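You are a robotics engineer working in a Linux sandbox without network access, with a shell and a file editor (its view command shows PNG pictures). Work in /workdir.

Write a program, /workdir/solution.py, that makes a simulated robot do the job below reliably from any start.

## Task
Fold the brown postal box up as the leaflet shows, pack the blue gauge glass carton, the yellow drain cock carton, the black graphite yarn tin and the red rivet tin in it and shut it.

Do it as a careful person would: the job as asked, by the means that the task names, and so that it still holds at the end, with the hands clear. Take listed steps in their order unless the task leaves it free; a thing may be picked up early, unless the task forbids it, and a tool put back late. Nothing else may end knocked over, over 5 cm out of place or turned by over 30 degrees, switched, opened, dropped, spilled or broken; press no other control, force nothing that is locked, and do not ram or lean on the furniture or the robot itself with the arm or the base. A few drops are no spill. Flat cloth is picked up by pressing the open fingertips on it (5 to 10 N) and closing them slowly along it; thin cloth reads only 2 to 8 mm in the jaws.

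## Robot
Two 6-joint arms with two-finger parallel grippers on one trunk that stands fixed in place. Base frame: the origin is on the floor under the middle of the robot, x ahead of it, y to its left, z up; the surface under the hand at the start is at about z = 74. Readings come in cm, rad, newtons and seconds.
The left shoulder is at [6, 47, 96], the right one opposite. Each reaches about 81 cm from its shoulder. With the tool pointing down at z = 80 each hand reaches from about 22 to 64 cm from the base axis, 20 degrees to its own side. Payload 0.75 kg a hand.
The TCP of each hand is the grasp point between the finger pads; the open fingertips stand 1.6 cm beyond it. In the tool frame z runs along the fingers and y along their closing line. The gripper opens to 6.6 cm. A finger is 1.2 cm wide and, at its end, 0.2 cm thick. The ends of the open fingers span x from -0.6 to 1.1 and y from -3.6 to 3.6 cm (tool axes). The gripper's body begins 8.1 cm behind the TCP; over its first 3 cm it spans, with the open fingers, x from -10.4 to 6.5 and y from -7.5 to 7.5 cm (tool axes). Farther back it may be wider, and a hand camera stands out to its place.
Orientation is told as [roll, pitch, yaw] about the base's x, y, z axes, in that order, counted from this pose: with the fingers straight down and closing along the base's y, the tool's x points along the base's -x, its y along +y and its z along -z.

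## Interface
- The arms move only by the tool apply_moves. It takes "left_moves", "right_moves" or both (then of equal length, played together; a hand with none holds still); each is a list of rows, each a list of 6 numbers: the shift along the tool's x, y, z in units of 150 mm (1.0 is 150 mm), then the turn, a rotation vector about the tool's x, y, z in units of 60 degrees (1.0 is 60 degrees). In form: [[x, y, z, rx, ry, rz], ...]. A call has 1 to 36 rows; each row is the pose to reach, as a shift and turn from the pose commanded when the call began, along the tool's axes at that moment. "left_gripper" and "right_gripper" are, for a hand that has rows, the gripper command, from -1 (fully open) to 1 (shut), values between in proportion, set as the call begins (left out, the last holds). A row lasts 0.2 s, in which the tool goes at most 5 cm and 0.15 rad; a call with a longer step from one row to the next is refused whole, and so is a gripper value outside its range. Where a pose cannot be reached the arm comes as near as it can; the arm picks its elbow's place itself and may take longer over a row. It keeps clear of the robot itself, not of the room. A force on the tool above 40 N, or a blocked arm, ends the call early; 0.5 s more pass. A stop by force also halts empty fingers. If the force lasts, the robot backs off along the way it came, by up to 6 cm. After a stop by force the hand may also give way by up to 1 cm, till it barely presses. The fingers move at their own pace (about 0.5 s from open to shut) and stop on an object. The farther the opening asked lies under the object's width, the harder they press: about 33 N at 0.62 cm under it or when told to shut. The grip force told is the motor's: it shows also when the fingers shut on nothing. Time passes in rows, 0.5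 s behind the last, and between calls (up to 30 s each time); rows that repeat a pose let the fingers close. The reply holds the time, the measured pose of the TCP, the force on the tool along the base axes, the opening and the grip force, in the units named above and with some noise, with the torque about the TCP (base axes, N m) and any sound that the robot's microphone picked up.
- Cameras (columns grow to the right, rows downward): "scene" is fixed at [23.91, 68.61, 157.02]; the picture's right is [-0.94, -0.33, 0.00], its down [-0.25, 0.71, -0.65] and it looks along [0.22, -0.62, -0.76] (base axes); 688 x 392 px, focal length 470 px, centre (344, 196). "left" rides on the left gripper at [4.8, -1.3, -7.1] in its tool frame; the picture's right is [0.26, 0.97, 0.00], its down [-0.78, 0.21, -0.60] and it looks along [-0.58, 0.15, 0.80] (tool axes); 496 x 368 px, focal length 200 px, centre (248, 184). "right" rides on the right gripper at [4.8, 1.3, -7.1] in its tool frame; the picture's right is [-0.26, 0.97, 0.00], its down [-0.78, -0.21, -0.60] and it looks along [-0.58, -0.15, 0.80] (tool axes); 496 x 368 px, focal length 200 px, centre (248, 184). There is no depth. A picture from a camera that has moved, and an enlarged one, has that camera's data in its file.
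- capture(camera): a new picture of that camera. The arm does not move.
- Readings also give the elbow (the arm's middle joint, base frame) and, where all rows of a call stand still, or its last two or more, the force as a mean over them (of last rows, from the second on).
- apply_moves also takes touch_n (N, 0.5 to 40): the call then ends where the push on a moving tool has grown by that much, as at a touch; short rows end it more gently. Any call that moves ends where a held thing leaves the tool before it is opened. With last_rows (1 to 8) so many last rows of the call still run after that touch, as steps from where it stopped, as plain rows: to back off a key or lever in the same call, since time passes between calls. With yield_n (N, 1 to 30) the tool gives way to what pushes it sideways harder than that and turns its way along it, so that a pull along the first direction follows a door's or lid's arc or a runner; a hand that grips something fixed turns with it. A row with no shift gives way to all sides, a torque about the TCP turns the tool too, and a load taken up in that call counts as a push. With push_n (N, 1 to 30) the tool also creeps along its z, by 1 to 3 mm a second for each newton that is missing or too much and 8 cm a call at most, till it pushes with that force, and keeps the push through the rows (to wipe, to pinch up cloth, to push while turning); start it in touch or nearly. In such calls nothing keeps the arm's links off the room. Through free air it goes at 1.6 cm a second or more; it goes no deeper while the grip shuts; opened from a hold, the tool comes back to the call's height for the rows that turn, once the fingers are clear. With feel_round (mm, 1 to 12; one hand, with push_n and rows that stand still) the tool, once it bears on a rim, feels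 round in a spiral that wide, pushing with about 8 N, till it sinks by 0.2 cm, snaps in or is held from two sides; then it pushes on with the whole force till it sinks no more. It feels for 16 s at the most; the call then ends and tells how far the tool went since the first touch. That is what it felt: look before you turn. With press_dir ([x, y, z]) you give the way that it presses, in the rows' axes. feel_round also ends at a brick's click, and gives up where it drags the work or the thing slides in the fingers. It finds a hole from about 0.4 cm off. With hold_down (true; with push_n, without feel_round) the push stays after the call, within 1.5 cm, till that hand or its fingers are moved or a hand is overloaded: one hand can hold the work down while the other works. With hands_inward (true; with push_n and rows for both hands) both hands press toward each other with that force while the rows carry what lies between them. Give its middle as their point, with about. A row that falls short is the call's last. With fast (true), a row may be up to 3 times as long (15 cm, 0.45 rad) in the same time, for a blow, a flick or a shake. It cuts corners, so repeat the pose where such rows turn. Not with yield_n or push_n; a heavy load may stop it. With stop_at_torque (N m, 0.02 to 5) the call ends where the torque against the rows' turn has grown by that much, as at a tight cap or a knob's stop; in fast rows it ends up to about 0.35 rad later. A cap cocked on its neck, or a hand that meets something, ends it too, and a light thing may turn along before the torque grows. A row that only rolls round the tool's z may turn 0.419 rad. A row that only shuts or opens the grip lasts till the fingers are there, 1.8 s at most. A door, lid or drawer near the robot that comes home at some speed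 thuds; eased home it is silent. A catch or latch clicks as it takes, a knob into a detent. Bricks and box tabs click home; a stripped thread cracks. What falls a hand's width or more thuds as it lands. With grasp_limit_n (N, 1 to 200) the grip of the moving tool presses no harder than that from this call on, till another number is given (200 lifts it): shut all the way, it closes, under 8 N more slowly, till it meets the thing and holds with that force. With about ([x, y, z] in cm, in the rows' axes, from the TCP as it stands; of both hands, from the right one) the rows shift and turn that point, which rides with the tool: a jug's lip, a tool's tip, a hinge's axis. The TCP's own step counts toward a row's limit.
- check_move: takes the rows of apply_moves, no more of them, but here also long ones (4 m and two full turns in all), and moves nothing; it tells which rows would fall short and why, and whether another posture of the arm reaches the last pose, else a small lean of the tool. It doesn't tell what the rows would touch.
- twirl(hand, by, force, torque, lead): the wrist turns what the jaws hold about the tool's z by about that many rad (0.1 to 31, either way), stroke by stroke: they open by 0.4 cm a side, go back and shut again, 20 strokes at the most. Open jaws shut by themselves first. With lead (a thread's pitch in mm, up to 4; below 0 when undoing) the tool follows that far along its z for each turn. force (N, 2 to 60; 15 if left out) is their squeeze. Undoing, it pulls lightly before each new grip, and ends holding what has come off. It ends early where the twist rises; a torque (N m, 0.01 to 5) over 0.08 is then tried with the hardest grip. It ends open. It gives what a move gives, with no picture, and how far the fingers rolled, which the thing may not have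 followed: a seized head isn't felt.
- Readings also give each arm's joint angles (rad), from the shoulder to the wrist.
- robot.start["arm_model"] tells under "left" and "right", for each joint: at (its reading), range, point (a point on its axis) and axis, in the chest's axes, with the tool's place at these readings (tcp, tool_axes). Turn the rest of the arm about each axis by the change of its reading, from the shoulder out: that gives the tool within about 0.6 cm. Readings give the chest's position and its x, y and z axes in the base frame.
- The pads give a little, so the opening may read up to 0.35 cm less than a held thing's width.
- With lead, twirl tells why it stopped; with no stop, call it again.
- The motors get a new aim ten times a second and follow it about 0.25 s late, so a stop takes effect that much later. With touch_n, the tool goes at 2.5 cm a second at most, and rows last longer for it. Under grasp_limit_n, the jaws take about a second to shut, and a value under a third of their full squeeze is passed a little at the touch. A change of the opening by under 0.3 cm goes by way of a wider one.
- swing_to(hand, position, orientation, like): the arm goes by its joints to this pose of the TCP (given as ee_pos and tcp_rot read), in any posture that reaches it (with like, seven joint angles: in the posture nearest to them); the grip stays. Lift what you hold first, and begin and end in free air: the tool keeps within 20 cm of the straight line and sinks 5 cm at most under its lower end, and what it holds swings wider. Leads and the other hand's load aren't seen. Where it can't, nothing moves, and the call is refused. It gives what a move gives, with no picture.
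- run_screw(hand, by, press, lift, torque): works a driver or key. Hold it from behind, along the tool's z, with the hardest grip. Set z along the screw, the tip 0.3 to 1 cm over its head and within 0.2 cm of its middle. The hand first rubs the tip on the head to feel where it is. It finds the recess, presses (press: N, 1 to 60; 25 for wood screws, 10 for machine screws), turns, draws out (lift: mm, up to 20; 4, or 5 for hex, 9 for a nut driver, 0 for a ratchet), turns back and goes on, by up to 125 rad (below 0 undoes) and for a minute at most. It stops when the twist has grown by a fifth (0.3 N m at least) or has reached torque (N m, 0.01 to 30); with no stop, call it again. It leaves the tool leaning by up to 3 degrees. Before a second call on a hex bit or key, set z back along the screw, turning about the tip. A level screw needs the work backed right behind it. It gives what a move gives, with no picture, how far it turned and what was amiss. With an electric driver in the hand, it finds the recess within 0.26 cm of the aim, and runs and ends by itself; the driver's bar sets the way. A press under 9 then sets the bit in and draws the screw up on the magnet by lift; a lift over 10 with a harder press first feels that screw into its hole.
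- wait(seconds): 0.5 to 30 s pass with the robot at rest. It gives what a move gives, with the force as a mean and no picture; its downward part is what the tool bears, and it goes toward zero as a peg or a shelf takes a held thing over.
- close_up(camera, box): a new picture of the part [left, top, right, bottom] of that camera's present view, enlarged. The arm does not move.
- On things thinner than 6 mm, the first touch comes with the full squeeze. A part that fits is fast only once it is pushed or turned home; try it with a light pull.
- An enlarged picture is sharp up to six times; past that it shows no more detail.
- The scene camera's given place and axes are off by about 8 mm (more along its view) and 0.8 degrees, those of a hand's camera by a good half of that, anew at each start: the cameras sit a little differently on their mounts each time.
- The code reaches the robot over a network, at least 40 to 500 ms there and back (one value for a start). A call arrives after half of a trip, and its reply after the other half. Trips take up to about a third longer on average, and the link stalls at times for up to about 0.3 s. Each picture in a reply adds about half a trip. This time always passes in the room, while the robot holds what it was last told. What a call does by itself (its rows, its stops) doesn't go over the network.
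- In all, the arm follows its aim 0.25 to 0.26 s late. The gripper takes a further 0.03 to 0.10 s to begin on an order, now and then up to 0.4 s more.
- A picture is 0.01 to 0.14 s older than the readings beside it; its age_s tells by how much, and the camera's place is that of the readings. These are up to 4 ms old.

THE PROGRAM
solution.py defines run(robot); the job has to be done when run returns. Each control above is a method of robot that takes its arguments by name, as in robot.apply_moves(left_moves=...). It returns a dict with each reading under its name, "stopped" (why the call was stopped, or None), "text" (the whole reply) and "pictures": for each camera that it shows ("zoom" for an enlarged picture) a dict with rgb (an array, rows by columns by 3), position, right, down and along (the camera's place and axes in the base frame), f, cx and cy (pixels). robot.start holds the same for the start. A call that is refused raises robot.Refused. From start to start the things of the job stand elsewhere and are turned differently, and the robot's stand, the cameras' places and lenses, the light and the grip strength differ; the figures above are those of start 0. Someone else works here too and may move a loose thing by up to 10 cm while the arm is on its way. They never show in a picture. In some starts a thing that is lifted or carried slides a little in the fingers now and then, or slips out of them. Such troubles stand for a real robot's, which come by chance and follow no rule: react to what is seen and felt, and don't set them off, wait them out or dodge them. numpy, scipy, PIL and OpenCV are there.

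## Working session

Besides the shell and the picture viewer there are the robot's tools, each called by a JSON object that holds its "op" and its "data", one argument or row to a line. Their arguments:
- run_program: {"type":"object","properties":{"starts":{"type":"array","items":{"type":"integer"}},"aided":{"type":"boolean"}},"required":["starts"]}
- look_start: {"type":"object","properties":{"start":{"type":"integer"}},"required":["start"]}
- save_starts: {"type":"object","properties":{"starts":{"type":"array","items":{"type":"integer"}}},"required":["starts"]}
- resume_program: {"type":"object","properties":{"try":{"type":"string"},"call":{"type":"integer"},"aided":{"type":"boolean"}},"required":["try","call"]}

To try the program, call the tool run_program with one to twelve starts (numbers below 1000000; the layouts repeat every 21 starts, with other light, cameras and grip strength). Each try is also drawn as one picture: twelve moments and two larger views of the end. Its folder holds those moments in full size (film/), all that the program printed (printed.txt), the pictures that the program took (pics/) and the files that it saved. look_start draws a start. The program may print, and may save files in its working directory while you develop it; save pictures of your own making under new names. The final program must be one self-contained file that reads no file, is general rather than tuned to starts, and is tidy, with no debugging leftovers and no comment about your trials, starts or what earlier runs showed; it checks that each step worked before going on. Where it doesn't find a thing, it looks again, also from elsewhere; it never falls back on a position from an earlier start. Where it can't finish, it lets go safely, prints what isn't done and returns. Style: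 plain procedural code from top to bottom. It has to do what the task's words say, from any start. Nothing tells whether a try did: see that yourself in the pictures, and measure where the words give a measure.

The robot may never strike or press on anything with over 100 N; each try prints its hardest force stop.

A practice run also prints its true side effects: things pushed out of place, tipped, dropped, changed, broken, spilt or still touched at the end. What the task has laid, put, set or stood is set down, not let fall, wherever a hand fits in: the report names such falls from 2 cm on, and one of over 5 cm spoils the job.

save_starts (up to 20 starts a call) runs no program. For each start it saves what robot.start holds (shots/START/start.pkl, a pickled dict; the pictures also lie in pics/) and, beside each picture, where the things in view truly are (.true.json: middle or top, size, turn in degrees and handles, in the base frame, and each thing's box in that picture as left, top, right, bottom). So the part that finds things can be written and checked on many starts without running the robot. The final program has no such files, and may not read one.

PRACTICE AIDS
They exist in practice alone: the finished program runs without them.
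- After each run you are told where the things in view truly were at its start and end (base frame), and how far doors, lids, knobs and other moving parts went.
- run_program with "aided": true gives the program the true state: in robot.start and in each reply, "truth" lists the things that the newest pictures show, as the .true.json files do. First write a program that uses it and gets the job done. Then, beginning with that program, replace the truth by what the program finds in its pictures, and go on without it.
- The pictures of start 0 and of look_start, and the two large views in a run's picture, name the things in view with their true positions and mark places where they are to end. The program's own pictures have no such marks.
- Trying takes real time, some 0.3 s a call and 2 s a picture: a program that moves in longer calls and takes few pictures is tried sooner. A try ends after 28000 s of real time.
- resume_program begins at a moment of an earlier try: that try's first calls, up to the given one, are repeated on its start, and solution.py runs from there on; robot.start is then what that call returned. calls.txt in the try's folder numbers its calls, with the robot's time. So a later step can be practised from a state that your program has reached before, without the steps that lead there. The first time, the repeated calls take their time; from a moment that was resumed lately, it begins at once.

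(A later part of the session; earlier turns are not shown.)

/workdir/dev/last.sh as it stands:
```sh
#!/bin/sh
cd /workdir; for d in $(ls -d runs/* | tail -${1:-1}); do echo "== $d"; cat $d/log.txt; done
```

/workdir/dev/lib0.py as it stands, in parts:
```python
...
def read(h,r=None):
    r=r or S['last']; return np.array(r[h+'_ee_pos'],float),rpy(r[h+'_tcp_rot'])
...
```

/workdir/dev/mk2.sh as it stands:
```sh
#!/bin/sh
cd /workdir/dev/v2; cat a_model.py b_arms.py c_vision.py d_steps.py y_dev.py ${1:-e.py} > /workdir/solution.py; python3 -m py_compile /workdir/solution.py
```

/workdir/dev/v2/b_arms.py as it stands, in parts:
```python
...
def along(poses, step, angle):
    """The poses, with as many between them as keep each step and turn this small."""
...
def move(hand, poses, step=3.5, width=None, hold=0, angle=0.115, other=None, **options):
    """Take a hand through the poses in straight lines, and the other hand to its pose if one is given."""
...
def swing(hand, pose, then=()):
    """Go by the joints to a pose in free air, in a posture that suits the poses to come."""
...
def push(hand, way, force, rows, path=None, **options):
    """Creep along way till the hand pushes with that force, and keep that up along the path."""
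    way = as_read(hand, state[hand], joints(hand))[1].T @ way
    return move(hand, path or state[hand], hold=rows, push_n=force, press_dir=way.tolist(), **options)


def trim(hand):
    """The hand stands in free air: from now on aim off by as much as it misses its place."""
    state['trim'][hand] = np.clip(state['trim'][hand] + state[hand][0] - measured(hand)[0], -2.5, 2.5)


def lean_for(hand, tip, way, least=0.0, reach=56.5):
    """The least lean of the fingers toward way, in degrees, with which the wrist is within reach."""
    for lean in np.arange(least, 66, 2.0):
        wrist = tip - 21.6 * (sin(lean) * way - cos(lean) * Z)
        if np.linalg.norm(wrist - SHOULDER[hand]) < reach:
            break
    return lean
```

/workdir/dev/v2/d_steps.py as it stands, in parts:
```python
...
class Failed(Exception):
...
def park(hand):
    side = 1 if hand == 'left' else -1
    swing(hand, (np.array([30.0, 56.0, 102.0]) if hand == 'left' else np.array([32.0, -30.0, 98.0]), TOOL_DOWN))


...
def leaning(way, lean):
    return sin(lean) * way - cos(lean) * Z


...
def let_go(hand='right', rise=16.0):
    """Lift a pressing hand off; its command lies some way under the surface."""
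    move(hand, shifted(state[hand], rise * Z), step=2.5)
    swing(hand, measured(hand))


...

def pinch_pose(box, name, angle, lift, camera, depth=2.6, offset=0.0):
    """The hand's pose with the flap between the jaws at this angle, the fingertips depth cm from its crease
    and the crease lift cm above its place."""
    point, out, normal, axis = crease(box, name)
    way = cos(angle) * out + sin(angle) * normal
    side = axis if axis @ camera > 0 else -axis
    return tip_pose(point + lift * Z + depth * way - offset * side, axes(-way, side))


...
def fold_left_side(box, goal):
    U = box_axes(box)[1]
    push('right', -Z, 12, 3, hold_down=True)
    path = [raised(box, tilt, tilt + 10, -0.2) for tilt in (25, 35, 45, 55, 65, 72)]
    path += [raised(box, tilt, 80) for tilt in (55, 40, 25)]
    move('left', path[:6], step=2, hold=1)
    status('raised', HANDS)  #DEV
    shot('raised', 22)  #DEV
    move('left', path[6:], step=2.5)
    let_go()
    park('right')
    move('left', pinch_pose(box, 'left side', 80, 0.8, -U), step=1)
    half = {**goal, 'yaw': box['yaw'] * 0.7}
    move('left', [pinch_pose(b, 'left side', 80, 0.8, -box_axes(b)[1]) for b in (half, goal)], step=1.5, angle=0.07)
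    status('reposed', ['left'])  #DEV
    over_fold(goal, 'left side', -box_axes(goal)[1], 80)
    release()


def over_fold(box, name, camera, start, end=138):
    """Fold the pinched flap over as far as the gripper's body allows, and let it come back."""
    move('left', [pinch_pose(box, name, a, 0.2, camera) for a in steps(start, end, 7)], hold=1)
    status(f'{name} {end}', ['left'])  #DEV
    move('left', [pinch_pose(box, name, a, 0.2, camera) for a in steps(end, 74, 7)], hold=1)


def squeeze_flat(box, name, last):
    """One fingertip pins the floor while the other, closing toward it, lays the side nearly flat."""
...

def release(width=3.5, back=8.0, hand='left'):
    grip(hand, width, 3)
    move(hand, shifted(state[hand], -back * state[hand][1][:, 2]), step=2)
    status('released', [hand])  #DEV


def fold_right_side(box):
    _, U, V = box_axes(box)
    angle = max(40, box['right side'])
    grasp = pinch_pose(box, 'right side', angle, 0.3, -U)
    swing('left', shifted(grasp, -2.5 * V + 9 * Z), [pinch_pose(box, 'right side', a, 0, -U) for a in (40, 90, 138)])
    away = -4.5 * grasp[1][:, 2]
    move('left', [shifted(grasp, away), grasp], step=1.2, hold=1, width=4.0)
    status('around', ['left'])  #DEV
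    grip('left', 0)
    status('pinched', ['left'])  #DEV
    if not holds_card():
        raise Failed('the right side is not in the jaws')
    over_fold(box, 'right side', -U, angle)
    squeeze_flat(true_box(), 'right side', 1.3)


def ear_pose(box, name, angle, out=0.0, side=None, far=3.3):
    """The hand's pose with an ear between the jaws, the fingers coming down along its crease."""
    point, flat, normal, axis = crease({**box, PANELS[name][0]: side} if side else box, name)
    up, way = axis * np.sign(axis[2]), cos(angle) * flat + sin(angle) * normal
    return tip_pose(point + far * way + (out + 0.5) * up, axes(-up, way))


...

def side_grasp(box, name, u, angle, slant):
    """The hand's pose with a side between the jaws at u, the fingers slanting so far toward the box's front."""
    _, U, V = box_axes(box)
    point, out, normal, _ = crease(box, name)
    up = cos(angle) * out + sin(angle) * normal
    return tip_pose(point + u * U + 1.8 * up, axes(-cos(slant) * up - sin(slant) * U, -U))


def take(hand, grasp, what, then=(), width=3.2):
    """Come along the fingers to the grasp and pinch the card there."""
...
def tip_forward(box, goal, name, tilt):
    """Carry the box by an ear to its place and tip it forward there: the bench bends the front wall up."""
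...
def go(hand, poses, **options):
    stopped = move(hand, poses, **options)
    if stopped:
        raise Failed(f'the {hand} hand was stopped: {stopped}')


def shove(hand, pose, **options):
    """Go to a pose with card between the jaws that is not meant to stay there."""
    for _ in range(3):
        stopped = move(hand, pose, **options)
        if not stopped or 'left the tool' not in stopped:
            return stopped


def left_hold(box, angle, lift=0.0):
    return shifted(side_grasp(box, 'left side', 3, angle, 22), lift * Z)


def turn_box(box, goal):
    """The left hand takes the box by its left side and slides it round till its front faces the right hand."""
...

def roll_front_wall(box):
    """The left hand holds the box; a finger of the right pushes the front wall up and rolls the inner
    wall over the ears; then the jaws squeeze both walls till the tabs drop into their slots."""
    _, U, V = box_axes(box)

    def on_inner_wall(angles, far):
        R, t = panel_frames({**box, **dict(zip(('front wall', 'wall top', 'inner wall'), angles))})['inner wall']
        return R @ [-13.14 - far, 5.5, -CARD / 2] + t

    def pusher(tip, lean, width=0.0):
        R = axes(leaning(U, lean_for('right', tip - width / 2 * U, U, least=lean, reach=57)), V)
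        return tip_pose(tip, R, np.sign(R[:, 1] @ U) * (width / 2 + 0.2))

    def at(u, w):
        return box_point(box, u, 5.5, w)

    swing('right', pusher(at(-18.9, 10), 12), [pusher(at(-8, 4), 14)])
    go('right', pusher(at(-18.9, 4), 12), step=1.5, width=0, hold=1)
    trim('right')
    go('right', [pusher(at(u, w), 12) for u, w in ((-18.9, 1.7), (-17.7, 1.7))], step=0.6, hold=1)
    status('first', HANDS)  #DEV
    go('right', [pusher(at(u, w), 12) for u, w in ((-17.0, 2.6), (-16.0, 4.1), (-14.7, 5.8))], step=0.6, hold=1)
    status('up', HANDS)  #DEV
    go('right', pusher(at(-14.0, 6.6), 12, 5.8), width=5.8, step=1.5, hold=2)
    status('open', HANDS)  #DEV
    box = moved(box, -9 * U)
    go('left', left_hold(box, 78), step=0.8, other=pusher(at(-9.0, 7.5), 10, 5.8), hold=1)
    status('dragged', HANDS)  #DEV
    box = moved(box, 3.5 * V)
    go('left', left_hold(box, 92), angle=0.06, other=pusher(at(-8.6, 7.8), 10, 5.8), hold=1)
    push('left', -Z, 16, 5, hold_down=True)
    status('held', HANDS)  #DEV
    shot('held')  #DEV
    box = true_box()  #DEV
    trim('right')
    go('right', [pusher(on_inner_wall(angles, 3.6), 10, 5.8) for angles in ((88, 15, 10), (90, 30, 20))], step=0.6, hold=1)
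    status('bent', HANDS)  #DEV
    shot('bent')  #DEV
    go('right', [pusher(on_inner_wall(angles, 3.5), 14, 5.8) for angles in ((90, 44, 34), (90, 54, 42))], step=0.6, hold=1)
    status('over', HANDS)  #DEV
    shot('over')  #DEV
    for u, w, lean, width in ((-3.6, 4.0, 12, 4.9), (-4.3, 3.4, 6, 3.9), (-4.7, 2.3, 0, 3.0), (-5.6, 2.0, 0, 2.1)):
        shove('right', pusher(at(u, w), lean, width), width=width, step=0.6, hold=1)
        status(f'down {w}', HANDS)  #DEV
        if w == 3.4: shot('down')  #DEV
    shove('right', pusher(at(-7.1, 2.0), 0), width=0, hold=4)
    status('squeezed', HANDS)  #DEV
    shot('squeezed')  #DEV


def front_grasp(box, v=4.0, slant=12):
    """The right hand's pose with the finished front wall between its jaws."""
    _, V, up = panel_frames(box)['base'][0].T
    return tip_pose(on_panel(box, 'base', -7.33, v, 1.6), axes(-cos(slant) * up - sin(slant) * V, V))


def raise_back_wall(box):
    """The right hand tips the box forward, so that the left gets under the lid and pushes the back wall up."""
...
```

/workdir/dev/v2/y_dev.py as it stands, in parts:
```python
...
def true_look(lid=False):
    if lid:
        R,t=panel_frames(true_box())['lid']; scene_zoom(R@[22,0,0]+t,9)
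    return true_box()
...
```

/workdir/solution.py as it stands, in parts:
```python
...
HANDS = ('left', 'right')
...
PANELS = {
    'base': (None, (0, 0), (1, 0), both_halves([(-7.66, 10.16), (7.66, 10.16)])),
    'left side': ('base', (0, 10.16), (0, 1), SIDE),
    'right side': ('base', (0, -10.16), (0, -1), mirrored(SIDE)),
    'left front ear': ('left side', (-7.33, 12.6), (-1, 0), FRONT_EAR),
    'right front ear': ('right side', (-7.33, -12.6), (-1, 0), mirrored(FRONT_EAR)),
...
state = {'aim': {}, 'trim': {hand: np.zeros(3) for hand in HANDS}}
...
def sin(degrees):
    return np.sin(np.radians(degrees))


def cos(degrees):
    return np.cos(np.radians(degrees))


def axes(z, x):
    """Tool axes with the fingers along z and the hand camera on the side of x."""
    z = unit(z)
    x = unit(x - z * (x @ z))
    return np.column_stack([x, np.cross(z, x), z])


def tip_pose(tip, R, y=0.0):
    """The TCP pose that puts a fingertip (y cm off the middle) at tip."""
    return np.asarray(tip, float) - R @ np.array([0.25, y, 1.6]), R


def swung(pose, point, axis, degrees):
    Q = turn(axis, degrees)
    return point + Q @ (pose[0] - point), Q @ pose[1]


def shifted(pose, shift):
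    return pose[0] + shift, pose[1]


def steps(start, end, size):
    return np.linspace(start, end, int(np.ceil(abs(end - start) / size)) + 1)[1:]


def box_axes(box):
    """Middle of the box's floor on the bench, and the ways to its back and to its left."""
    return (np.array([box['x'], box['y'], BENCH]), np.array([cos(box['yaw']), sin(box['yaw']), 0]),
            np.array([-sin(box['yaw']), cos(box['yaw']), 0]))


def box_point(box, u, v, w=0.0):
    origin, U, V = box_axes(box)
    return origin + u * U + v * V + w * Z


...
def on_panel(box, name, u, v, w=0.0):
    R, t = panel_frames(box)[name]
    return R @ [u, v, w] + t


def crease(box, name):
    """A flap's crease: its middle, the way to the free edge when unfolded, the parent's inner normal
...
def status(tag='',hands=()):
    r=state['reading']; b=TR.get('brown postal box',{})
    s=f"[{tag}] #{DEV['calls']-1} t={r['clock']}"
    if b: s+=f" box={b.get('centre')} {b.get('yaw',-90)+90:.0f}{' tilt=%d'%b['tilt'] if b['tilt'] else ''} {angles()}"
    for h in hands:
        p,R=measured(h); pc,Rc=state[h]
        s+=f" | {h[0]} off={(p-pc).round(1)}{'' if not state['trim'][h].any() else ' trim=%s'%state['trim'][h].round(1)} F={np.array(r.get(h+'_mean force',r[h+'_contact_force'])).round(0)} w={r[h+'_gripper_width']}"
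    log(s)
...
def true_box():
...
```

```bash
cd /workdir/dev/v2; python3 - <<'EOF'
s=open('d_steps.py').read()
def cut(a,b,new):
    global s
    i=s.index(a); j=s.index(b,i) if b else len(s); s=s[:i]+new+s[j:]
cut("def over_fold(","def release(",'''def over_fold(box, name, camera, start, end=147):
    """Fold the pinched side over as far as the gripper's body allows, and let it spring back."""
    go('left', [pinch_pose(box, name, a, 0.2, camera) for a in steps(start, end, 7)], hold=3)
    status(f'{name} {end}', ['left'])  #DEV
    go('left', [pinch_pose(box, name, a, 0.2, camera) for a in steps(end, 98, 7)], hold=1)
    release(4.5)


''')
s=s.replace("def pinch_pose(box, name, angle, lift, camera, depth=2.6, offset=0.0):","def pinch_pose(box, name, angle, lift, camera, depth=2.8, offset=0.0):")
s=s.replace("""-box_axes(goal)[1], 80)
    release()
""","""-box_axes(goal)[1], 80)
""")
s=s.replace("""    squeeze_flat(true_box(), 'right side', 1.3)
""","")
s=s.replace("for a in (40, 90, 138)","for a in (40, 90, 147)")
cut("def ear_pose(","def side_grasp(",'''def ear_pose(box, name, angle, side=None, far=3.3, high=0.5):
    """The hand's pose with an ear between the jaws, the fingers coming down along its crease."""
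    point, flat, normal, axis = crease({**box, PANELS[name][0]: side} if side else box, name)
    up, way = axis * np.sign(axis[2]), cos(angle) * flat + sin(angle) * normal
    return tip_pose(point + far * way + high * up, axes(-up, way))


def fold_ear(box, name, end=160):
    """Roll an ear about its crease. That leans outward meanwhile, so the bench keeps the box from turning along."""
    start = box[name]
    path = [ear_pose(box, name, a, 72, 3.6, 0.9) for a in steps(start, end, 7)]
    take('left', ear_pose(box, name, start, None, 3.6, 0.9), name, path)
    go('left', path, hold=5)
    status(f'{name} {end}', ['left'])  #DEV
    go('left', [ear_pose(box, name, a, side, 3.6, 0.9) for a, side in ((135, 74), (112, 82))], hold=1)
    release(4.5, 7)


''')
cut("    for u, w, lean, width in ((-3.6, 4.0, 12, 4.9)","def front_grasp(",'''    for u, w, lean, width, slant in ((-3.6, 4.0, 12, 4.9, 0), (-4.1, 3.3, 6, 4.3, 4), (-3.9, 2.4, 0, 4.6, 12),
                                     (-4.6, 1.2, 0, 4.0, 12)):
        shove('right', pusher(at(u, w), lean, width, slant), width=width, step=0.6, hold=1)
        status(f'down {w}', HANDS)  #DEV

    def astride(u, w, tilt, width, span=None):
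        tip = on_panel({**box, 'tilt': tilt}, 'base', u, 5.5, w)
        held = swung(left_hold(box, 91, 0.4), box_point(box, -7.8, 0), V, -tilt)
        shove('right', pusher(tip, 0, span or width, 12), width=width, step=0.6, hold=2,
              other=swung(held, held[0], V, tilt / 2))
        status(f'astride {u} {tilt}', HANDS)  #DEV

    astride(-4.7, 0.9, 11, 4.2)
    astride(-4.7, 0.9, 22, 4.5)
    astride(-5.7, 0.6, 22, 3.2)
    astride(-7.2, 0.6, 22, 0, 1.6)
    astride(-7.2, 0.9, 10, 0, 1.2)
    astride(-7.2, 0.9, 0, 0, 1.2)
    move('right', state['right'], width=0, hold=4, grasp_limit_n=8)
    push('right', -Z, 12, 6)
    status('seated', HANDS)  #DEV
    move('right', state['right'], width=3, hold=3, grasp_limit_n=200)
    let_go('right', 9)
    release(3.5)
    park('left')


def press_wall_top(box):
    """Press the top of the front wall till its tabs click into the floor."""
    U = box_axes(box)[1]
    tip = box_point(box, -7.2, 1, 5.1)
    pose = tip_pose(tip, axes(leaning(U, lean_for('right', tip, U)), -U))
    swing('right', shifted(pose, 6 * Z))
    go('right', shifted(pose, 1.5 * Z), step=1.5, width=0, hold=1)
    trim('right')
    go('right', shifted(pose, 0.2 * Z), hold=1)
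    push('right', -Z, 20, 9)
    status('pressed', ['right'])  #DEV
    let_go('right', 9)


''')
cut("    def pusher(tip, lean, width=0.0):","    def at(u, w):",'''    def pusher(tip, lean, width=0.0, slant=0):
        lean = lean_for('right', tip - width / 2 * U + 21.6 * sin(slant) * V, U, least=lean, reach=57.2)
        R = axes(leaning(U, lean) * cos(slant) - sin(slant) * V, V)
        return tip_pose(tip, R, np.sign(R[:, 1] @ U) * (width / 2 + 0.2))

''')
s=s.replace("for lean in np.arange(least, 66, 2.0)","for lean in np.arange(least, 66, 1.0)")
open('d_steps.py','w').write(s)
s=open('b_arms.py').read()
s=s.replace("for lean in np.arange(least, 66, 2.0)","for lean in np.arange(least, 66, 1.0)")
open('b_arms.py','w').write(s)
EOF
grep -n "def body" -A22 /workdir/runs/057_start10/solution.py | tail -24; grep -n "" /workdir/runs/057_start10/log.txt | cut -c1-200 | head -30
```

```text
1023:def body():
1024-    box=true_look()
1025-    box=slide_blank(box,-4*X)
1026-    box=true_look()
1027-    hold_down(box,-5,-13,20)
1028-    for k in range(3):
1029-        box=true_look()
1030-        prise_up(box,-5)
1031-        if scoop_left_side(box): break
1032-    goal={**box,'x':37,'y':31,'yaw':0}
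1033-    fold_left_side(box,goal)
1034-    box=true_look(); shot('b')
1035-    fold_right_side(box)
1036-    for name in ('left front ear','right front ear','left back ear','right back ear'):
1037-        box=true_look()
1038-        fold_ear(box,name)
1039-    box=true_look()
1040-    tip_forward(box,{**box,'x':45,'y':27,'yaw':0},'right front ear',46)
1041-    box=true_look()
1042-    turn_box(box,{**box,'x':36.7,'y':4.1+19.7,'yaw':90})
1043-    shot('turned',22)
1044-    roll_front_wall(true_box())
1045-    release(3.5, 9,'right')
1:resumed 69.1 69.1
2:[down [-0.35 -0.28  0.42]] #60 t=85.7 box=[39.6, 28.2, 74.2] 26  | r off=[-0.2  0.3  0.4] F=[3. 5. 6.] w=0.0
3:[hold [0.2  0.56 0.45]] #61 t=88.0 box=[40.0, 28.9, 74.2] 26  | r off=[0.3 1.1 0.3] F=[-5. -8. 16.] w=0.0
4:  text ["stopped in row 6 (left hand): the force on the tool changed by as much as was asked; the commanded pose now lies on the row's line, as far along as the tool got"]
5:[poke v=14.63 z=0.47] #66 t=98.0 box=[40.3, 28.8, 74.2] 26  | l off=[0.3 0.5 0. ] F=[-5.  9. -8.] w=6.6
6:[lifted reach 24.1] #67 t=102.8 box=[40.9, 27.6, 78.5] 26 tilt=25 ls=32 rs=25 fw=2 bw=7 | l off=[ 0.  -0.1  0.2] F=[-1.  5. -5.] w=6.6
7:[released] #68 t=105.8 box=[40.5, 28.5, 74.5] 26 tilt=2 ls=11 rs=2 | l off=[-0.3 -0.9  0.1] F=[ 0. -2. -8.] w=6.6
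8:[around] #71 t=112.0 box=[40.5, 28.5, 74.9] 26 tilt=4 ls=12 rs=4 | l off=[ 0.1  0.1 -0.2] F=[  4.   3. -11.] w=6.6
9:[pinched] #72 t=114.2 box=[39.8, 29.0, 76.3] 27 tilt=12 ls=16 rs=12 fw=2 bw=3 | l off=[-0.2 -0.9 -0.3] F=[  9.  -9. -14.] w=0.19
10:[raised] #74 t=120.1 box=[43.1, 22.5, 84.9] 33 tilt=71 ls=12 rs=62 bw=11 | l off=[-0.6 -0.3  0.4] F=[-15.   8.   5.] w=0.2 | r off=[1.1 1.4 0.7] F=[ 4.  6. 16.] w=0.0
11:  !! short right [-0.    0.   -2.76] 0deg goal [40.28 12.91 91.7 ] #77
12:[reposed] #81 t=133.2 box=[37.4, 31.2, 75.1] 1 tilt=5 ls=74 rs=26 | l off=[-0.1  0.   0. ] F=[-8. -1.  3.] w=0.18
13:[left side 138] #82 t=136.0 box=[36.8, 30.2, 74.5] -1 tilt=2 ls=136 rs=26 | l off=[-0.4 -0.  -0.1] F=[-6.  5.  5.] w=0.18
14:[released] #85 t=142.5 box=[37.4, 31.3, 74.2] 0 ls=70 rs=26 | l off=[-0.2  0.3 -0.1] F=[ 0. -1. -8.] w=3.5
15:[around] #88 t=148.2 box=[37.4, 31.3, 74.2] 0 rs=26 | l off=[-0.3 -0.3 -0. ] F=[ 10. -17.  -4.] w=3.94
16:[pinched] #89 t=149.9 box=[37.5, 31.5, 74.1] 0 rs=38 | l off=[-0.1 -0.1  0.1] F=[ 5. -9. -1.] w=0.2
17:[right side 138] #90 t=156.5 box=[38.0, 31.3, 74.1] -1 ls=69 rs=137 rfe=-2 rbe=-2 | l off=[ 0.3 -0.   0.2] F=[3. 0. 9.] w=0.2
18:[astride] #93 t=164.1 box=[37.5, 31.2, 74.1] 1 ls=69 rs=71 | l off=[-0.  -0.   0.1] F=[-3.  2. 13.] w=6.56
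19:[leant] #95 t=168.0 box=[38.1, 30.8, 74.1] 1 ls=69 rs=88 | l off=[ 0.6 -0.4  0.1] F=[-0. -0. 18.] w=6.44
20:[squeezed 5.5] #96 t=169.6 box=[38.1, 30.8, 74.1] 1 ls=69 rs=98 | l off=[ 0.5 -0.7  0.1] F=[-0. -3. 14.] w=5.43
21:[squeezed 4.5] #97 t=170.8 box=[38.1, 31.0, 74.1] 0 ls=69 rs=107 | l off=[ 0.3 -0.9  0.1] F=[ 0. -5. 13.] w=4.35
22:[squeezed 3.4] #98 t=172.6 box=[38.1, 31.3, 74.1] 0 ls=69 rs=116 | l off=[ 0.2 -1.1  0.1] F=[-0. -6. 16.] w=3.18
23:[squeezed 2.4] #99 t=174.5 box=[38.1, 31.6, 74.1] 0 ls=69 rs=137 rfe=-2 rbe=-2 | l off=[ 0.2 -1.1  0. ] F=[-0. -6. 14.] w=1.57
24:[squeezed 1.3] #100 t=175.6 box=[38.1, 31.7, 74.1] 0 ls=69 rs=138 rfe=-3 rbe=-3 | l off=[ 0.1 -1.5  0.3] F=[ 1. -8. 14.] w=1.42
25:  !! short left [-0.2  -0.02 -1.49] 0deg goal [37.86 23.06 85.33] #104
26:[flattened] #105 t=181.4 box=[38.1, 32.8, 74.2] -1 ls=69 rs=76 | l off=[0. 0. 0.] F=[ 0. -0. -1.] w=6.62
27:[around] #107 t=186.0 box=[38.1, 32.8, 74.2] -1 ls=69 rs=76 | l off=[0.2 0.1 0.1] F=[3. 1. 5.] w=3.21
28:[left front ear 152] #110 t=198.8 box=[38.5, 33.1, 74.1] 1 ls=73 rs=76 lfe=149 | l off=[-0.1 -0.1  0.2] F=[-10.  -1.  12.] w=0.18
29:[released] #113 t=205.6 box=[38.5, 33.0, 74.2] 1 ls=70 rs=76 lfe=80 | l off=[-0.1 -0.  -0.2] F=[-0.  0. -7.] w=2.47
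30:[around] #115 t=209.9 box=[38.5, 33.0, 74.2] 1 ls=70 rs=76 lfe=80 | l off=[ 0.1 -0.1 -0. ] F=[ 1. -2.  4.] w=3.17
```

```bash
cd /workdir/dev/v2; cat > e.py <<'EOF'
RESUME='/workdir/runs/057_start10'
def body():
    box=true_box(); box={**box,'x':37,'y':31,'yaw':0}
    over_fold(box,'left side',-X,80)
    box=true_look()
    fold_right_side(box)
    for name in ('left front ear','right front ear','left back ear','right back ear'):
        box=true_look()
        fold_ear(box,name)
    box=true_look()
    tip_forward(box,{**box,'x':45,'y':27,'yaw':0},'right front ear',46)
    box=true_look()
    turn_box(box,{**box,'x':41,'y':24,'yaw':90})
    roll_front_wall(true_box())
    press_wall_top(true_look())
    box=true_look()
    take('right', front_grasp({**box,'tilt':12}), 'front wall', width=4.5)
    status('held',['right'])
    raise_back_wall(box)
    park('left')
    box=true_look(True); status('look')
EOF
sh ../mk2.sh; grep " 133.2 " /workdir/runs/057_start10/calls.txt
```

```text
81 133.2 s apply_moves
```

{"op": "resume_program", "data": {
  "try": "057_start10",
  "call": 81,
  "aided": true
}}

```text
start 10: the program crashed; ended at 274 s after 46 calls; force stops 0; side effects: none; picture: runs/071_start10/film.png
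truly, at the start (base frame, cm): brown postal box middle [42.6, 28.2, 74.1], turned -63.0 degrees; blue gauge glass carton middle [43.2, -1.3, 76.0], turned -82.0 degrees; brown postal box inside top [42.8, 28.2, 74.3], turned -63.0 degrees; yellow drain cock carton middle [31.6, -2.5, 76.0], turned -82.0 degrees; black graphite yarn tin middle [44.5, -10.4, 75.9], turned -82.0 degrees; red rivet tin middle [32.9, -11.6, 75.9], turned -82.0 degrees; order board middle [37.6, -5.9, 74.5], turned -82.0 degrees; brown postal box front wall middle [33.6, 23.6, 74.1], turned to -0.0 degrees (shut 90.0, open 0.0); brown postal box wall top middle [31.2, 22.3, 74.1], turned to -0.0 degrees (shut 90.0, open 0.0); brown postal box inner wall middle [28.8, 21.1, 74.1], turned to -0.0 degrees (shut 90.0, open 0.0); brown postal box right front ear middle [39.2, 12.3, 74.1], turned to -0.0 degrees (shut 90.0, open 0.0); brown postal box right side middle [48.3, 17.0, 74.1], turned to 0.0 degrees (shut 90.0, open 0.0); brown postal box left front ear middle [27.8, 34.7, 74.1], turned to -0.0 degrees (shut 90.0, open 0.0); brown postal box left side middle [36.9, 39.4, 74.1], turned to 0.0 degrees (shut 90.0, open 0.0); brown postal box back wall middle [51.6, 32.7, 74.1], turned to -0.0 degrees (shut 90.0, open 0.0); brown postal box right back ear middle [57.2, 21.5, 74.1], turned to 0.0 degrees (shut 90.0, open 0.0)
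truly, at the end (base frame, cm): brown postal box middle [36.3, 30.6, 74.2], turned -87.0 degrees; blue gauge glass carton middle [43.2, -1.3, 76.0], turned -82.0 degrees; brown postal box inside top [36.5, 30.6, 74.3], turned -87.0 degrees; yellow drain cock carton middle [31.6, -2.5, 76.0], turned -82.0 degrees; black graphite yarn tin middle [44.5, -10.4, 75.9], turned -82.0 degrees; red rivet tin middle [32.9, -11.6, 75.9], turned -82.0 degrees; brown postal box right front ear middle [29.2, 22.3, 77.2], turned to 83.7 degrees (shut 90.0, open 0.0); brown postal box right side middle [37.0, 19.9, 76.5], turned to 76.1 degrees (shut 90.0, open 0.0); brown postal box front wall middle [26.3, 30.0, 74.2], turned to 0.9 degrees (shut 90.0, open 0.0); brown postal box wall top middle [23.5, 29.8, 74.2], turned to 0.6 degrees (shut 90.0, open 0.0); brown postal box inner wall middle [20.9, 29.7, 74.3], turned to 0.0 degrees (shut 90.0, open 0.0); brown postal box right back ear middle [44.5, 22.9, 77.1], turned to 82.6 degrees (shut 90.0, open 0.0); brown postal box left front ear middle [28.2, 38.1, 77.3], turned to 83.9 degrees (shut 90.0, open 0.0); brown postal box back wall middle [46.4, 31.2, 74.2], turned to -0.3 degrees (shut 90.0, open 0.0); brown postal box left side middle [35.7, 41.4, 76.5], turned to 74.2 degrees (shut 90.0, open 0.0); brown postal box left back ear middle [43.4, 39.2, 77.2], turned to 84.5 degrees (shut 90.0, open 0.0)
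truly, parts that move: brown postal box front wall turns from 90 (shut) to 0 (open) degrees: -0 at the start, -0 to 2.5 on the way, 0.9 at the end; brown postal box wall top turns from 90 (shut) to 0 (open) degrees: -0 at the start, -0 to 0.7 on the way, 0.6 at the end; brown postal box inner wall turns from 90 (shut) to 0 (open) degrees: -0 at the start, -0 to 0.1 on the way, 0 at the end; brown postal box right front ear turns from 90 (shut) to 0 (open) degrees: -0 at the start, -0 to 83.7 on the way, 83.7 at the end; brown postal box right side turns from 90 (shut) to 0 (open) degrees: 0 at the start, -0.1 to 141.2 on the way, 76.1 at the end; brown postal box left front ear turns from 90 (shut) to 0 (open) degrees: -0 at the start, -9.4 to 155.6 on the way, 83.9 at the end; brown postal box left side turns from 90 (shut) to 0 (open) degrees: 0 at the start, 0 to 139.2 on the way, 74.2 at the end; brown postal box back wall turns from 90 (shut) to 0 (open) degrees: -0 at the start, -1.8 to 10.6 on the way, -0.3 at the end
Traceback (most recent call last):
  File "solution.py", line 1087, in run
    try: body()
         ~~~~^^
  File "solution.py", line 1108, in body
    tip_forward(box,{**box,'x':45,'y':27,'yaw':0},'right front ear',46)
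    ~~~~~~~~~~~^^^^^^^^^^^^^^^^^^^^^^^^^^^^^^^^^^^^^^^^^^^^^^^^^^^^^^^^
  File "solution.py", line 836, in tip_forward
    take('left', ear_pose(box, name, box[name]), name, path)
    ~~~~^^^^^^^^^^^^^^^^^^^^^^^^^^^^^^^^^^^^^^^^^^^^^^^^^^^^
  File "solution.py", line 828, in take
    raise Failed(f'the {what} is not in the jaws')
<run_path>.Failed: the right front ear is not in the jaws
```

```bash
sh /workdir/dev/last.sh | grep -v around | cut -c1-230
```

```text
== runs/071_start10
resumed 133.2 133.2
[left side 147] #82 t=138.6 box=[36.8, 30.2, 74.9] -1 tilt=3 ls=139 rs=26 lfe=-9 lbe=-9 fw=2 bw=-2 | l off=[-0.2  0.2  0. ] F=[-5.  6.  7.] w=0.27
[released] #85 t=145.6 box=[37.1, 30.8, 74.2] 0 ls=75 rs=26 | l off=[-0.1  0.3 -0.1] F=[ 1.  0. -7.] w=4.48
[pinched] #88 t=153.0 box=[37.2, 31.0, 74.1] 0 ls=75 rs=37 | l off=[-0.2  0.  -0.1] F=[  7. -12.  -1.] w=0.19
[right side 147] #89 t=160.8 box=[37.6, 31.0, 74.1] -1 ls=75 rs=141 rbe=-9 | l off=[ 0.3 -0.1  0.3] F=[-3. -0. 11.] w=0.28
[released] #92 t=167.7 box=[37.3, 30.9, 74.1] 0 ls=75 rs=76 | l off=[ 0.   0.1 -0.4] F=[ 0. -0. -7.] w=4.49
[left front ear 160] #97 t=185.9 box=[37.6, 31.5, 74.2] 2 ls=73 rs=76 lfe=156 | l off=[-0.1 -0.   0. ] F=[-8. -1.  4.] w=0.18
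[released] #100 t=191.6 box=[37.7, 31.4, 74.2] 3 ls=75 rs=76 lfe=84 | l off=[-0.1  0.  -0.3] F=[ 1. -0. -7.] w=4.52
[right front ear 160] #105 t=209.6 box=[38.2, 30.9, 74.1] -1 ls=75 rs=72 lfe=84 | l off=[-0.1  0.1  0. ] F=[-7.  8.  6.] w=0.17
[released] #108 t=215.6 box=[38.1, 30.9, 74.2] 0 ls=75 rs=76 lfe=84 | l off=[-0.2  0.1 -0.2] F=[ 1. -1. -8.] w=4.55
[left back ear 160] #113 t=236.4 box=[37.6, 31.2, 74.2] -1 ls=72 rs=76 lfe=84 lbe=156 | l off=[ 0.1 -0.   0.1] F=[ 7. -1. -2.] w=0.17
[released] #116 t=242.1 box=[37.6, 31.0, 74.2] -2 ls=74 rs=76 lfe=84 lbe=85 | l off=[-0.1 -0.1 -0.4] F=[ 1.  1. -8.] w=4.51
[right back ear 160] #121 t=262.2 box=[36.3, 30.3, 74.3] 3 tilt=1 ls=74 rs=72 lfe=84 lbe=84 rbe=151 bw=-2 | l off=[0.1 0.3 0.1] F=[-7.  9.  4.] w=0.2
[released] #124 t=267.8 box=[36.3, 30.6, 74.2] 3 ls=74 rs=76 lfe=84 lbe=84 rbe=83 | l off=[-0.2  0.2 -0.3] F=[ 1. -1. -6.] w=4.54
```

```bash
cd /workdir/dev/v2; python3 - <<'EOF'
s=open('d_steps.py').read()
def cut(a,b,new):
    global s
    i=s.index(a); j=s.index(b,i) if b else len(s); s=s[:i]+new+s[j:]
cut("def fold_ear(","def side_grasp(",'''def fold_ear(box, name, end=160, strokes=1, back=95):
    """Roll an ear about its crease. That leans outward meanwhile, so the bench keeps the box from turning along."""
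    start = box[name]
    path = [ear_pose(box, name, a, 72, 3.6, 0.9) for a in steps(start, end, 6.5)]
    take('left', ear_pose(box, name, start, None, 3.6, 0.9), name, path)
    go('left', path, hold=5)
    for _ in range(strokes - 1):
        go('left', [ear_pose(box, name, a, 72, 3.6, 0.9) for a in np.r_[steps(end, back, 6.5), steps(back, end, 6.5)]], hold=5)
    status(f'{name} {end}', ['left'])  #DEV
    go('left', [ear_pose(box, name, a, side, 3.6, 0.9) for a, side in ((135, 74), (112, 82))], hold=1)
    release(4.5, 7)


''')
open('d_steps.py','w').write(s)
EOF
cat > e.py <<'EOF'
RESUME='/workdir/runs/071_start10'
def here(box): 
    t=true_box(); return {**box,'x':t['x'],'y':t['y'],'yaw':t['yaw']}
def body():
    box={**true_box(),'right front ear':84}
    fold_ear(here(box),'left back ear',strokes=2,back=95)
    fold_ear(here(box),'right back ear',strokes=3,back=120)
    tip_forward(here(box),{**box,'x':45,'y':27,'yaw':0},'right front ear',46)
    box=true_look()
    turn_box(box,{**box,'x':41,'y':24,'yaw':90})
    roll_front_wall(true_box())
    press_wall_top(true_look())
    box=true_look()
    take('right', front_grasp({**box,'tilt':12}), 'front wall', width=4.5)
    status('held',['right'])
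    raise_back_wall(box)
    park('left')
    box=true_look(True); status('look')
EOF
sh ../mk2.sh; grep " 267.8 " /workdir/runs/071_start10/calls.txt
```

```text
124 267.8 s apply_moves
```

{"op": "resume_program", "data": {
  "try": "071_start10",
  "call": 124,
  "aided": true
}}

```text
start 10: the program ran to its end; ended at 442 s after 82 calls; force stops 0; side effects: post box left front ear is still touched; picture: runs/072_start10/film.png
truly, at the start (base frame, cm): brown postal box middle [42.6, 28.2, 74.1], turned -63.0 degrees; blue gauge glass carton middle [43.2, -1.3, 76.0], turned -82.0 degrees; brown postal box inside top [42.8, 28.2, 74.3], turned -63.0 degrees; yellow drain cock carton middle [31.6, -2.5, 76.0], turned -82.0 degrees; black graphite yarn tin middle [44.5, -10.4, 75.9], turned -82.0 degrees; red rivet tin middle [32.9, -11.6, 75.9], turned -82.0 degrees; order board middle [37.6, -5.9, 74.5], turned -82.0 degrees; brown postal box front wall middle [33.6, 23.6, 74.1], turned to -0.0 degrees (shut 90.0, open 0.0); brown postal box wall top middle [31.2, 22.3, 74.1], turned to -0.0 degrees (shut 90.0, open 0.0); brown postal box inner wall middle [28.8, 21.1, 74.1], turned to -0.0 degrees (shut 90.0, open 0.0); brown postal box right front ear middle [39.2, 12.3, 74.1], turned to -0.0 degrees (shut 90.0, open 0.0); brown postal box right side middle [48.3, 17.0, 74.1], turned to 0.0 degrees (shut 90.0, open 0.0); brown postal box left front ear middle [27.8, 34.7, 74.1], turned to -0.0 degrees (shut 90.0, open 0.0); brown postal box left side middle [36.9, 39.4, 74.1], turned to 0.0 degrees (shut 90.0, open 0.0); brown postal box back wall middle [51.6, 32.7, 74.1], turned to -0.0 degrees (shut 90.0, open 0.0);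 brown postal box right back ear middle [57.2, 21.5, 74.1], turned to 0.0 degrees (shut 90.0, open 0.0)
truly, at the end (base frame, cm): brown postal box middle [42.0, 15.8, 75.9], turned -3.0 degrees; blue gauge glass carton middle [42.7, -2.8, 76.0], turned -82.0 degrees; yellow drain cock carton middle [31.6, -2.5, 76.0], turned -82.0 degrees; red rivet tin middle [32.9, -11.6, 75.9], turned -82.0 degrees; brown postal box left front ear middle [34.1, 9.1, 77.2], turned to 103.5 degrees (shut 90.0, open 0.0); brown postal box front wall middle [41.5, 6.0, 74.8], turned to 26.9 degrees (shut 90.0, open 0.0); brown postal box wall top middle [41.4, 3.4, 75.6], turned to 18.7 degrees (shut 90.0, open 0.0); brown postal box left side middle [31.6, 15.8, 78.3], turned to 83.1 degrees (shut 90.0, open 0.0); brown postal box inner wall middle [41.3, 1.7, 77.6], turned to 19.6 degrees (shut 90.0, open 0.0); brown postal box right front ear middle [49.5, 7.3, 77.1], turned to 82.9 degrees (shut 90.0, open 0.0); brown postal box left back ear middle [34.6, 22.7, 80.2], turned to 90.9 degrees (shut 90.0, open 0.0); brown postal box right side middle [52.7, 14.8, 78.1], turned to 75.9 degrees (shut 90.0, open 0.0); order board middle [37.6, -5.9, 74.5], turned -82.0 degrees; brown postal box back wall middle [42.5, 25.3, 78.9], turned to 19.7 degrees (shut 90.0, open 0.0); brown postal box right back ear middle [50.5, 21.8, 80.4], turned to 91.5 degrees (shut 90.0, open 0.0); brown postal box lid flap middle [43.4, 41.1, 88.8], turned to 1.1 degrees (shut 90.0, open 0.0)
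truly, parts that move: brown postal box front wall turns from 90 (shut) to 0 (open) degrees: -0 at the start, -0 to 91.3 on the way, 26.9 at the end; brown postal box wall top turns from 90 (shut) to 0 (open) degrees: -0 at the start, -9.1 to 97.6 on the way, 18.7 at the end; brown postal box inner wall turns from 90 (shut) to 0 (open) degrees: -0 at the start, -0 to 43.6 on the way, 19.6 at the end; brown postal box right front ear turns from 90 (shut) to 0 (open) degrees: -0 at the start, -0 to 108.3 on the way, 82.9 at the end; brown postal box right side turns from 90 (shut) to 0 (open) degrees: 0 at the start, 0 to 141.2 on the way, 75.9 at the end; brown postal box left front ear turns from 90 (shut) to 0 (open) degrees: -0 at the start, -9.4 to 155.6 on the way, 103.5 at the end; brown postal box left side turns from 90 (shut) to 0 (open) degrees: 0 at the start, 0 to 139.2 on the way, 83.1 at the end; brown postal box back wall turns from 90 (shut) to 0 (open) degrees: -0 at the start, -2.2 to 56.9 on the way, 19.7 at the end
```

```bash
sh /workdir/dev/last.sh | grep -v around | cut -c1-230
```

```text
== runs/072_start10
resumed 267.8 267.8
[left back ear 160] #129 t=284.7 box=[35.9, 30.9, 74.2] 2 ls=72 rs=76 lfe=84 lbe=156 rbe=82 | l off=[-0.  -0.1  0. ] F=[10. -1.  0.] w=0.2
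[released] #132 t=291.2 box=[35.9, 31.0, 74.2] 2 ls=75 rs=76 lfe=84 lbe=92 rbe=82 | l off=[-0.   0.  -0.3] F=[ 0. -0. -7.] w=4.5
[right back ear 160] #138 t=311.6 box=[35.4, 30.6, 74.2] 4 ls=75 rs=72 lfe=84 lbe=91 rbe=156 | l off=[0.1 0.1 0.1] F=[-4.  5.  5.] w=0.18
[released] #141 t=317.4 box=[35.5, 30.6, 74.1] 4 ls=75 rs=76 lfe=84 lbe=91 rbe=92 | l off=[-0.1  0.  -0.4] F=[ 2. -0. -6.] w=4.51
[placed] #145 t=325.8 box=[42.2, 28.7, 74.4] 14 tilt=1 ls=75 rs=87 lfe=84 lbe=91 rbe=92 | l off=[ 0.1  0.  -0. ] F=[-8.  7.  2.] w=0.2
[half] #146 t=327.9 box=[41.6, 28.4, 77.0] 13 tilt=20 ls=75 rs=92 lfe=84 lbe=91 rbe=92 fw=16 wt=3 | l off=[-0.  -0.1  0. ] F=[ 5. -8. -4.] w=0.21
[tipped] #147 t=330.1 box=[40.0, 28.0, 79.4] 13 tilt=43 ls=75 rs=92 lfe=83 lbe=91 rbe=92 fw=43 | l off=[-0.1 -0.5  0.1] F=[-1. -3. 10.] w=0.2
[released] #151 t=337.0 box=[42.3, 29.0, 74.2] 13 ls=75 rs=76 lfe=83 rfe=84 lbe=91 rbe=92 fw=19 | l off=[-0.   0.2 -0.2] F=[ 2.  0. -7.] w=2.46
[turned] #155 t=349.8 box=[41.0, 24.5, 74.1] 91 ls=78 lfe=83 lbe=91 rbe=92 fw=19 | l off=[0.1 0.2 0.2] F=[-6.  7.  8.] w=0.17
[first] #158 t=355.9 box=[41.0, 24.5, 74.1] 91 ls=78 lfe=83 rfe=84 lbe=91 fw=18 | l off=[0.1 0.1 0.2] F=[-4.  6.  8.] w=0.17 | r off=[0.3 0.1 0.1] trim=[0.1 0.1 0.2] F=[-1. -4.  3.] w=0.0
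[up] #159 t=358.7 box=[41.2, 24.7, 74.1] 92 ls=78 lfe=83 rfe=84 lbe=91 fw=39 wt=5 iw=4 | l off=[0.2 0.1 0.2] F=[-4.  5.  7.] w=0.18 | r off=[ 0.7 -0.3 -0.1] trim=[0.1 0.1 0.2] F=[ 9. 11. -7.] w=0.0
[open] #160 t=360.3 box=[41.2, 24.8, 74.1] 92 ls=78 lfe=83 rfe=84 lbe=91 fw=44 wt=7 iw=6 | l off=[0.2 0.1 0.2] F=[-5.  5.  7.] w=0.18 | r off=[ 0.7 -0.4  0. ] trim=[0.1 0.1 0.2] F=[12. 17. -5.] w=5.79
  !! short right [ 1.43 -0.59  0.84] 2deg goal [36.04  3.1  82.54] #161
[dragged] #161 t=363.5 box=[42.2, 17.0, 74.1] 93 ls=76 lfe=83 rfe=84 lbe=91 rbe=92 fw=66 wt=10 iw=9 | l off=[1.  0.7 0.2] F=[-6. 17. 15.] w=0.17 | r off=[ 1.4 -0.6  0.8] trim=[0.1 0.1 0.2] F=[11. 13. -0.] w=5.78
[held] #163 t=367.4 box=[38.5, 16.1, 74.1] 93 ls=91 lfe=89 rfe=86 lbe=91 fw=78 wt=8 iw=7 | l off=[ 0.8 -0.   0.2] F=[-5. 10. 18.] w=0.17 | r off=[ 0.6 -0.1  0.5] trim=[0.1 0.1 0.2] F=[10. 14. -1.] w=5.82
[bent] #165 t=370.7 box=[38.5, 16.0, 74.1] 93 ls=91 lfe=109 rfe=100 lbe=91 fw=91 wt=37 iw=12 | l off=[ 0.8 -0.   0.2] F=[-3.  9. 19.] w=0.17 | r off=[-0.   0.  -0.3] trim=[-0.5  0.3 -0.2] F=[-0. -4.  4.] w=5.74
[over] #167 t=373.3 box=[38.5, 16.0, 74.1] 93 ls=91 lfe=108 rfe=108 lbe=91 fw=91 wt=72 iw=12 | l off=[ 0.8 -0.1  0.2] F=[-3.  8. 19.] w=0.17 | r off=[0.1 0.4 0.4] trim=[-0.5  0.3 -0.2] F=[ 0. -2.  7.] w=5.78
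[down 4.0] #169 t=375.0 box=[38.5, 16.0, 74.1] 93 ls=91 lfe=90 rfe=102 lbe=91 fw=91 wt=91 iw=12 | l off=[ 0.8 -0.1  0.2] F=[-2.  9. 18.] w=0.17 | r off=[0.  0.3 0.2] trim=[-0.5  0.3 -0.2] F=[ -8. -15.   7.] w=4.94
[down 3.3] #170 t=376.2 box=[38.5, 16.0, 74.1] 93 ls=91 lfe=90 rfe=101 lbe=91 fw=90 wt=90 iw=17 | l off=[ 0.8 -0.1  0.2] F=[-3.  8. 18.] w=0.17 | r off=[0.  0.6 0.7] trim=[-0.5  0.3 -0.2] F=[-3. -8.  9.] w=4.44
[down 2.4] #171 t=378.1 box=[38.5, 16.0, 74.1] 93 ls=91 lfe=90 rfe=90 lbe=91 fw=89 wt=97 iw=30 | l off=[ 0.8 -0.1  0.2] F=[-2.  8. 17.] w=0.17 | r off=[-0.4  0.4  0.1] trim=[-0.5  0.3 -0.2] F=[2. 5. 5.] w=4.65
[down 1.2] #172 t=380.0 box=[38.5, 16.0, 74.1] 93 ls=91 lfe=90 rfe=90 lbe=91 fw=89 wt=98 iw=41 | l off=[ 0.8 -0.1  0.2] F=[-3. 10. 20.] w=0.17 | r off=[-0.6  0.7  0.5] trim=[-0.5  0.3 -0.2] F=[-1. -4.  6.] w=4.02
[astride -4.7 11] #173 t=382.2 box=[38.0, 15.5, 75.1] 92 tilt=5 ls=90 lfe=90 rfe=90 lbe=91 fw=90 wt=97 iw=44 | l off=[-0.3  0.  -0.8] F=[  0.  -2. -12.] w=0.18 | r off=[-0.9  0.8 -0.1] trim=[-0.5  0.3 -0.2] F=[ 5. 15. -3.] w=4.22
[astride -4.7 22] #174 t=384.8 box=[38.2, 14.8, 76.2] 93 tilt=11 ls=87 lfe=88 rfe=90 lbe=91 fw=80 wt=54 iw=21 bw=-2 | l off=[-0.2  0.2 -0.8] F=[  1.  -2. -12.] w=0.17 | r off=[-0.6  0.3  0.1] trim=[-0.5  0.3 -0.2] F=[ 6. 15. -3.] 
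[astride -5.7 22] #175 t=386.6 box=[38.5, 15.2, 76.2] 94 tilt=11 ls=86 lfe=89 rfe=89 lbe=91 fw=83 wt=42 iw=16 bw=-2 | l off=[ 0.1  0.3 -0.7] F=[ 2.  1. -8.] w=0.17 | r off=[-0.2  0.3  0.5] trim=[-0.5  0.3 -0.2] F=[-0. -2.  5.] w=3
[astride -7.2 22] #176 t=388.2 box=[38.9, 15.9, 76.5] 94 tilt=17 ls=88 lfe=90 rfe=93 lbe=91 fw=90 wt=17 iw=12 bw=-2 | l off=[ 0.5  0.7 -0.7] F=[ 3.  3. -9.] w=0.18 | r off=[-0.   0.5  0.8] trim=[-0.5  0.3 -0.2] F=[ 6. 13.  7.] w=0
[astride -7.2 10] #177 t=390.4 box=[38.8, 15.9, 75.5] 93 tilt=10 ls=88 lfe=90 rfe=90 lbe=91 fw=90 wt=6 iw=12 bw=-2 | l off=[ 0.3 -0.1 -0.2] F=[0. 2. 6.] w=0.18 | r off=[-0.3  0.3  0.6] trim=[-0.5  0.3 -0.2] F=[1. 1. 2.] w=0.53
[astride -7.2 0] #178 t=392.4 box=[38.8, 16.0, 74.3] 93 tilt=1 ls=87 lfe=90 rfe=90 lbe=91 fw=90 wt=-9 iw=12 | l off=[ 0.3 -0.4 -0.1] F=[ 1.  1. 10.] w=0.2 | r off=[-0.3  0.4  0.8] trim=[-0.5  0.3 -0.2] F=[ -8. -19.   8.] w=0.61
[seated] #180 t=396.3 box=[38.9, 16.2, 74.1] 93 ls=88 lfe=89 rfe=88 lbe=91 fw=84 wt=-2 iw=14 | l off=[ 0.3 -0.2 -0.2] F=[1. 1. 8.] w=0.2 | r off=[-0.2  0.5  0.7] trim=[-0.5  0.3 -0.2] F=[-3. -8. 15.] w=0.8
[released] #185 t=404.2 box=[38.8, 16.3, 74.1] 93 ls=75 lfe=84 rfe=84 lbe=91 fw=59 wt=22 iw=22 | l off=[-0.2 -0.1 -0.8] F=[ 7. -7. -6.] w=3.48
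[pressed] #190 t=414.6 box=[40.4, 19.2, 74.2] 99 tilt=1 ls=75 rs=76 lfe=84 rfe=84 lbe=91 wt=19 iw=20 | r off=[-0.   0.4 -4.7] trim=[-0.2  0.3  0.4] F=[ -7. -10.   7.] w=0.0
  !! short right [-0.09 -0.12 -5.68] 1deg goal [38.2   8.53 89.83] #191
  !! no posture right [35.97  8.31 86.  ]
  !! IK right [37.53 10.41 77.39] [ 1.08  1.22  0.    0.5  -0.09  1.17  0.94]
  !! IK right [37.53 10.41 77.39] [ 1.08  1.23  0.    0.48 -0.09  1.18  0.94]
[held] #195 t=424.1 box=[38.5, 20.1, 75.2] 110 tilt=8 ls=73 rs=76 lfe=77 rfe=83 lbe=91 fw=17 wt=19 iw=20 bw=-2 | r off=[-0.  -0.4  0.1] F=[ -7. -13.   3.] w=0.19
[tilted] #196 t=425.4 box=[38.4, 19.7, 76.3] 110 tilt=17 ls=79 rs=76 lfe=74 rfe=83 lbe=91 fw=17 wt=19 iw=20 bw=-2 | r off=[ 0.  -0.6 -0.7] F=[ 4.  9. -6.] w=0.19
[under] #198 t=429.3 box=[38.8, 18.7, 76.5] 109 tilt=18 ls=80 lfe=85 rfe=83 fw=18 wt=19 iw=20 | l off=[ 0.1  0.1 -0.3] F=[  6.   4. -10.] w=0.01 | r off=[ 0.1 -0.5 -0.4] F=[ 4.  6. -6.] w=0.19
  !! IK left [37.53 10.41 77.39] [-0.05  0.11  0.    2.42  1.34  1.06 -0.91]
[rising] #201 t=433.6 box=[40.7, 17.1, 77.7] 97 tilt=16 ls=89 lfe=97 rfe=83 fw=20 wt=19 iw=20 bw=40 lid=11 | l off=[0.2 0.5 0.1] F=[1. 3. 4.] w=0.01 | r off=[ 0.4 -0.5  0. ] F=[ 1. -0.  1.] w=0.19
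[upright] #202 t=436.6 box=[42.4, 14.8, 76.5] 86 tilt=16 ls=85 lfe=113 rfe=83 lbe=91 fw=30 wt=19 iw=20 bw=57 lid=3 | l off=[ 0.1  0.6 -0.2] F=[-7.  5.  4.] w=0.01 | r off=[ 0.4 -0.6 -0.1] F=[ 1. -1.  2.] w=0.21
[back] #204 t=440.1 box=[42.0, 15.8, 76.0] 87 tilt=13 ls=83 rs=76 lfe=104 lbe=91 fw=27 wt=19 iw=20 bw=20 | l off=[-0.2 -0.1 -0.3] F=[ 1. -1. -8.] w=0.01 | r off=[ 0.2 -0.6 -0.2] F=[-0. -0.  2.] w=0.19
[look] #206 t=442.0 box=[42.0, 15.8, 75.9] 87 tilt=13 ls=83 rs=76 lfe=104 lbe=91 rbe=92 fw=27 wt=19 iw=20 bw=20
```

```bash
cd /workdir/dev/v2; grep " 380.0 " /workdir/runs/072_start10/calls.txt; python3 - <<'EOF'
s=open('d_steps.py').read()
def cut(a,b,new):
    global s
    i=s.index(a); j=s.index(b,i) if b else len(s); s=s[:i]+new+s[j:]
cut("""
    def astride(u, w, tilt""","def press_wall_top(",'''    return box


def pusher(box, tip, lean, width=0.0, slant=0):
    """The right hand's pose with the back of its far fingertip at tip, leaning as little as it can."""
    _, U, V = box_axes(box)
    lean = lean_for('right', tip - width / 2 * U + 21.6 * sin(slant) * V, U, least=lean, reach=57.2)
    R = axes(leaning(U, lean) * cos(slant) - sin(slant) * V, V)
    return tip_pose(tip, R, np.sign(R[:, 1] @ U) * (width / 2 + 0.2))


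def squeeze_front_wall(box):
    """The jaws squeeze both walls together. The left hand tips the box, so that they press low on the inner wall."""
    V = box_axes(box)[2]

    def astride(tilt, u, w, **options):
        tip = on_panel({**box, 'tilt': tilt * 0.7}, 'base', u, 5.5, w)
        held = swung(left_hold(box, 91, 0.4), box_point(box, -7.8, 0), V, -tilt)
        shove('right', pusher(box, tip, 0, 0, 12), width=0, step=0.6, hold=4, other=swung(held, held[0], V, tilt / 2), **options)
        status(f'astride {u} {tilt}', HANDS)  #DEV

    shove('right', pusher(box, box_point(box, -7.0, 5.5, 0.9), 0, 0, 12), width=0, hold=4)
    status('squeezed', HANDS)  #DEV
    astride(12, -7.0, 0.3, grasp_limit_n=13)
    astride(25, -7.1, 0.0)
    astride(25, -7.3, 0.3, grasp_limit_n=200)
    astride(12, -7.2, 0.8)
    astride(0, -7.1, 0.9)
    move('right', state['right'], width=0, hold=4, grasp_limit_n=8)
    push('right', -Z, 12, 6)
    status('seated', HANDS)  #DEV
    move('right', state['right'], width=3, hold=3, grasp_limit_n=200)
    let_go('right', 9)
    release(3.5)
    park('left')


''')
cut("    def pusher(tip, lean, width=0.0, slant=0):","    def at(u, w):","")
import re
i=s.index("def roll_front_wall"); j=s.index("def pusher(box")
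s=s[:i]+s[i:j].replace("pusher(","pusher(box, ")+s[j:]
open('d_steps.py','w').write(s)
EOF
cat > e.py <<'EOF'
RESUME='/workdir/runs/072_start10'
def body():
    squeeze_front_wall(true_box())
    box=true_look()
    if box['front wall']<85: return
    press_wall_top(box)
    box=true_look()
    take('right', front_grasp({**box,'tilt':12}), 'front wall', width=4.5)
    status('held',['right'])
    raise_back_wall(box)
    park('left')
    box=true_look(True); status('look')
EOF
sh ../mk2.sh
```

```text
172 380.0 s apply_moves
```

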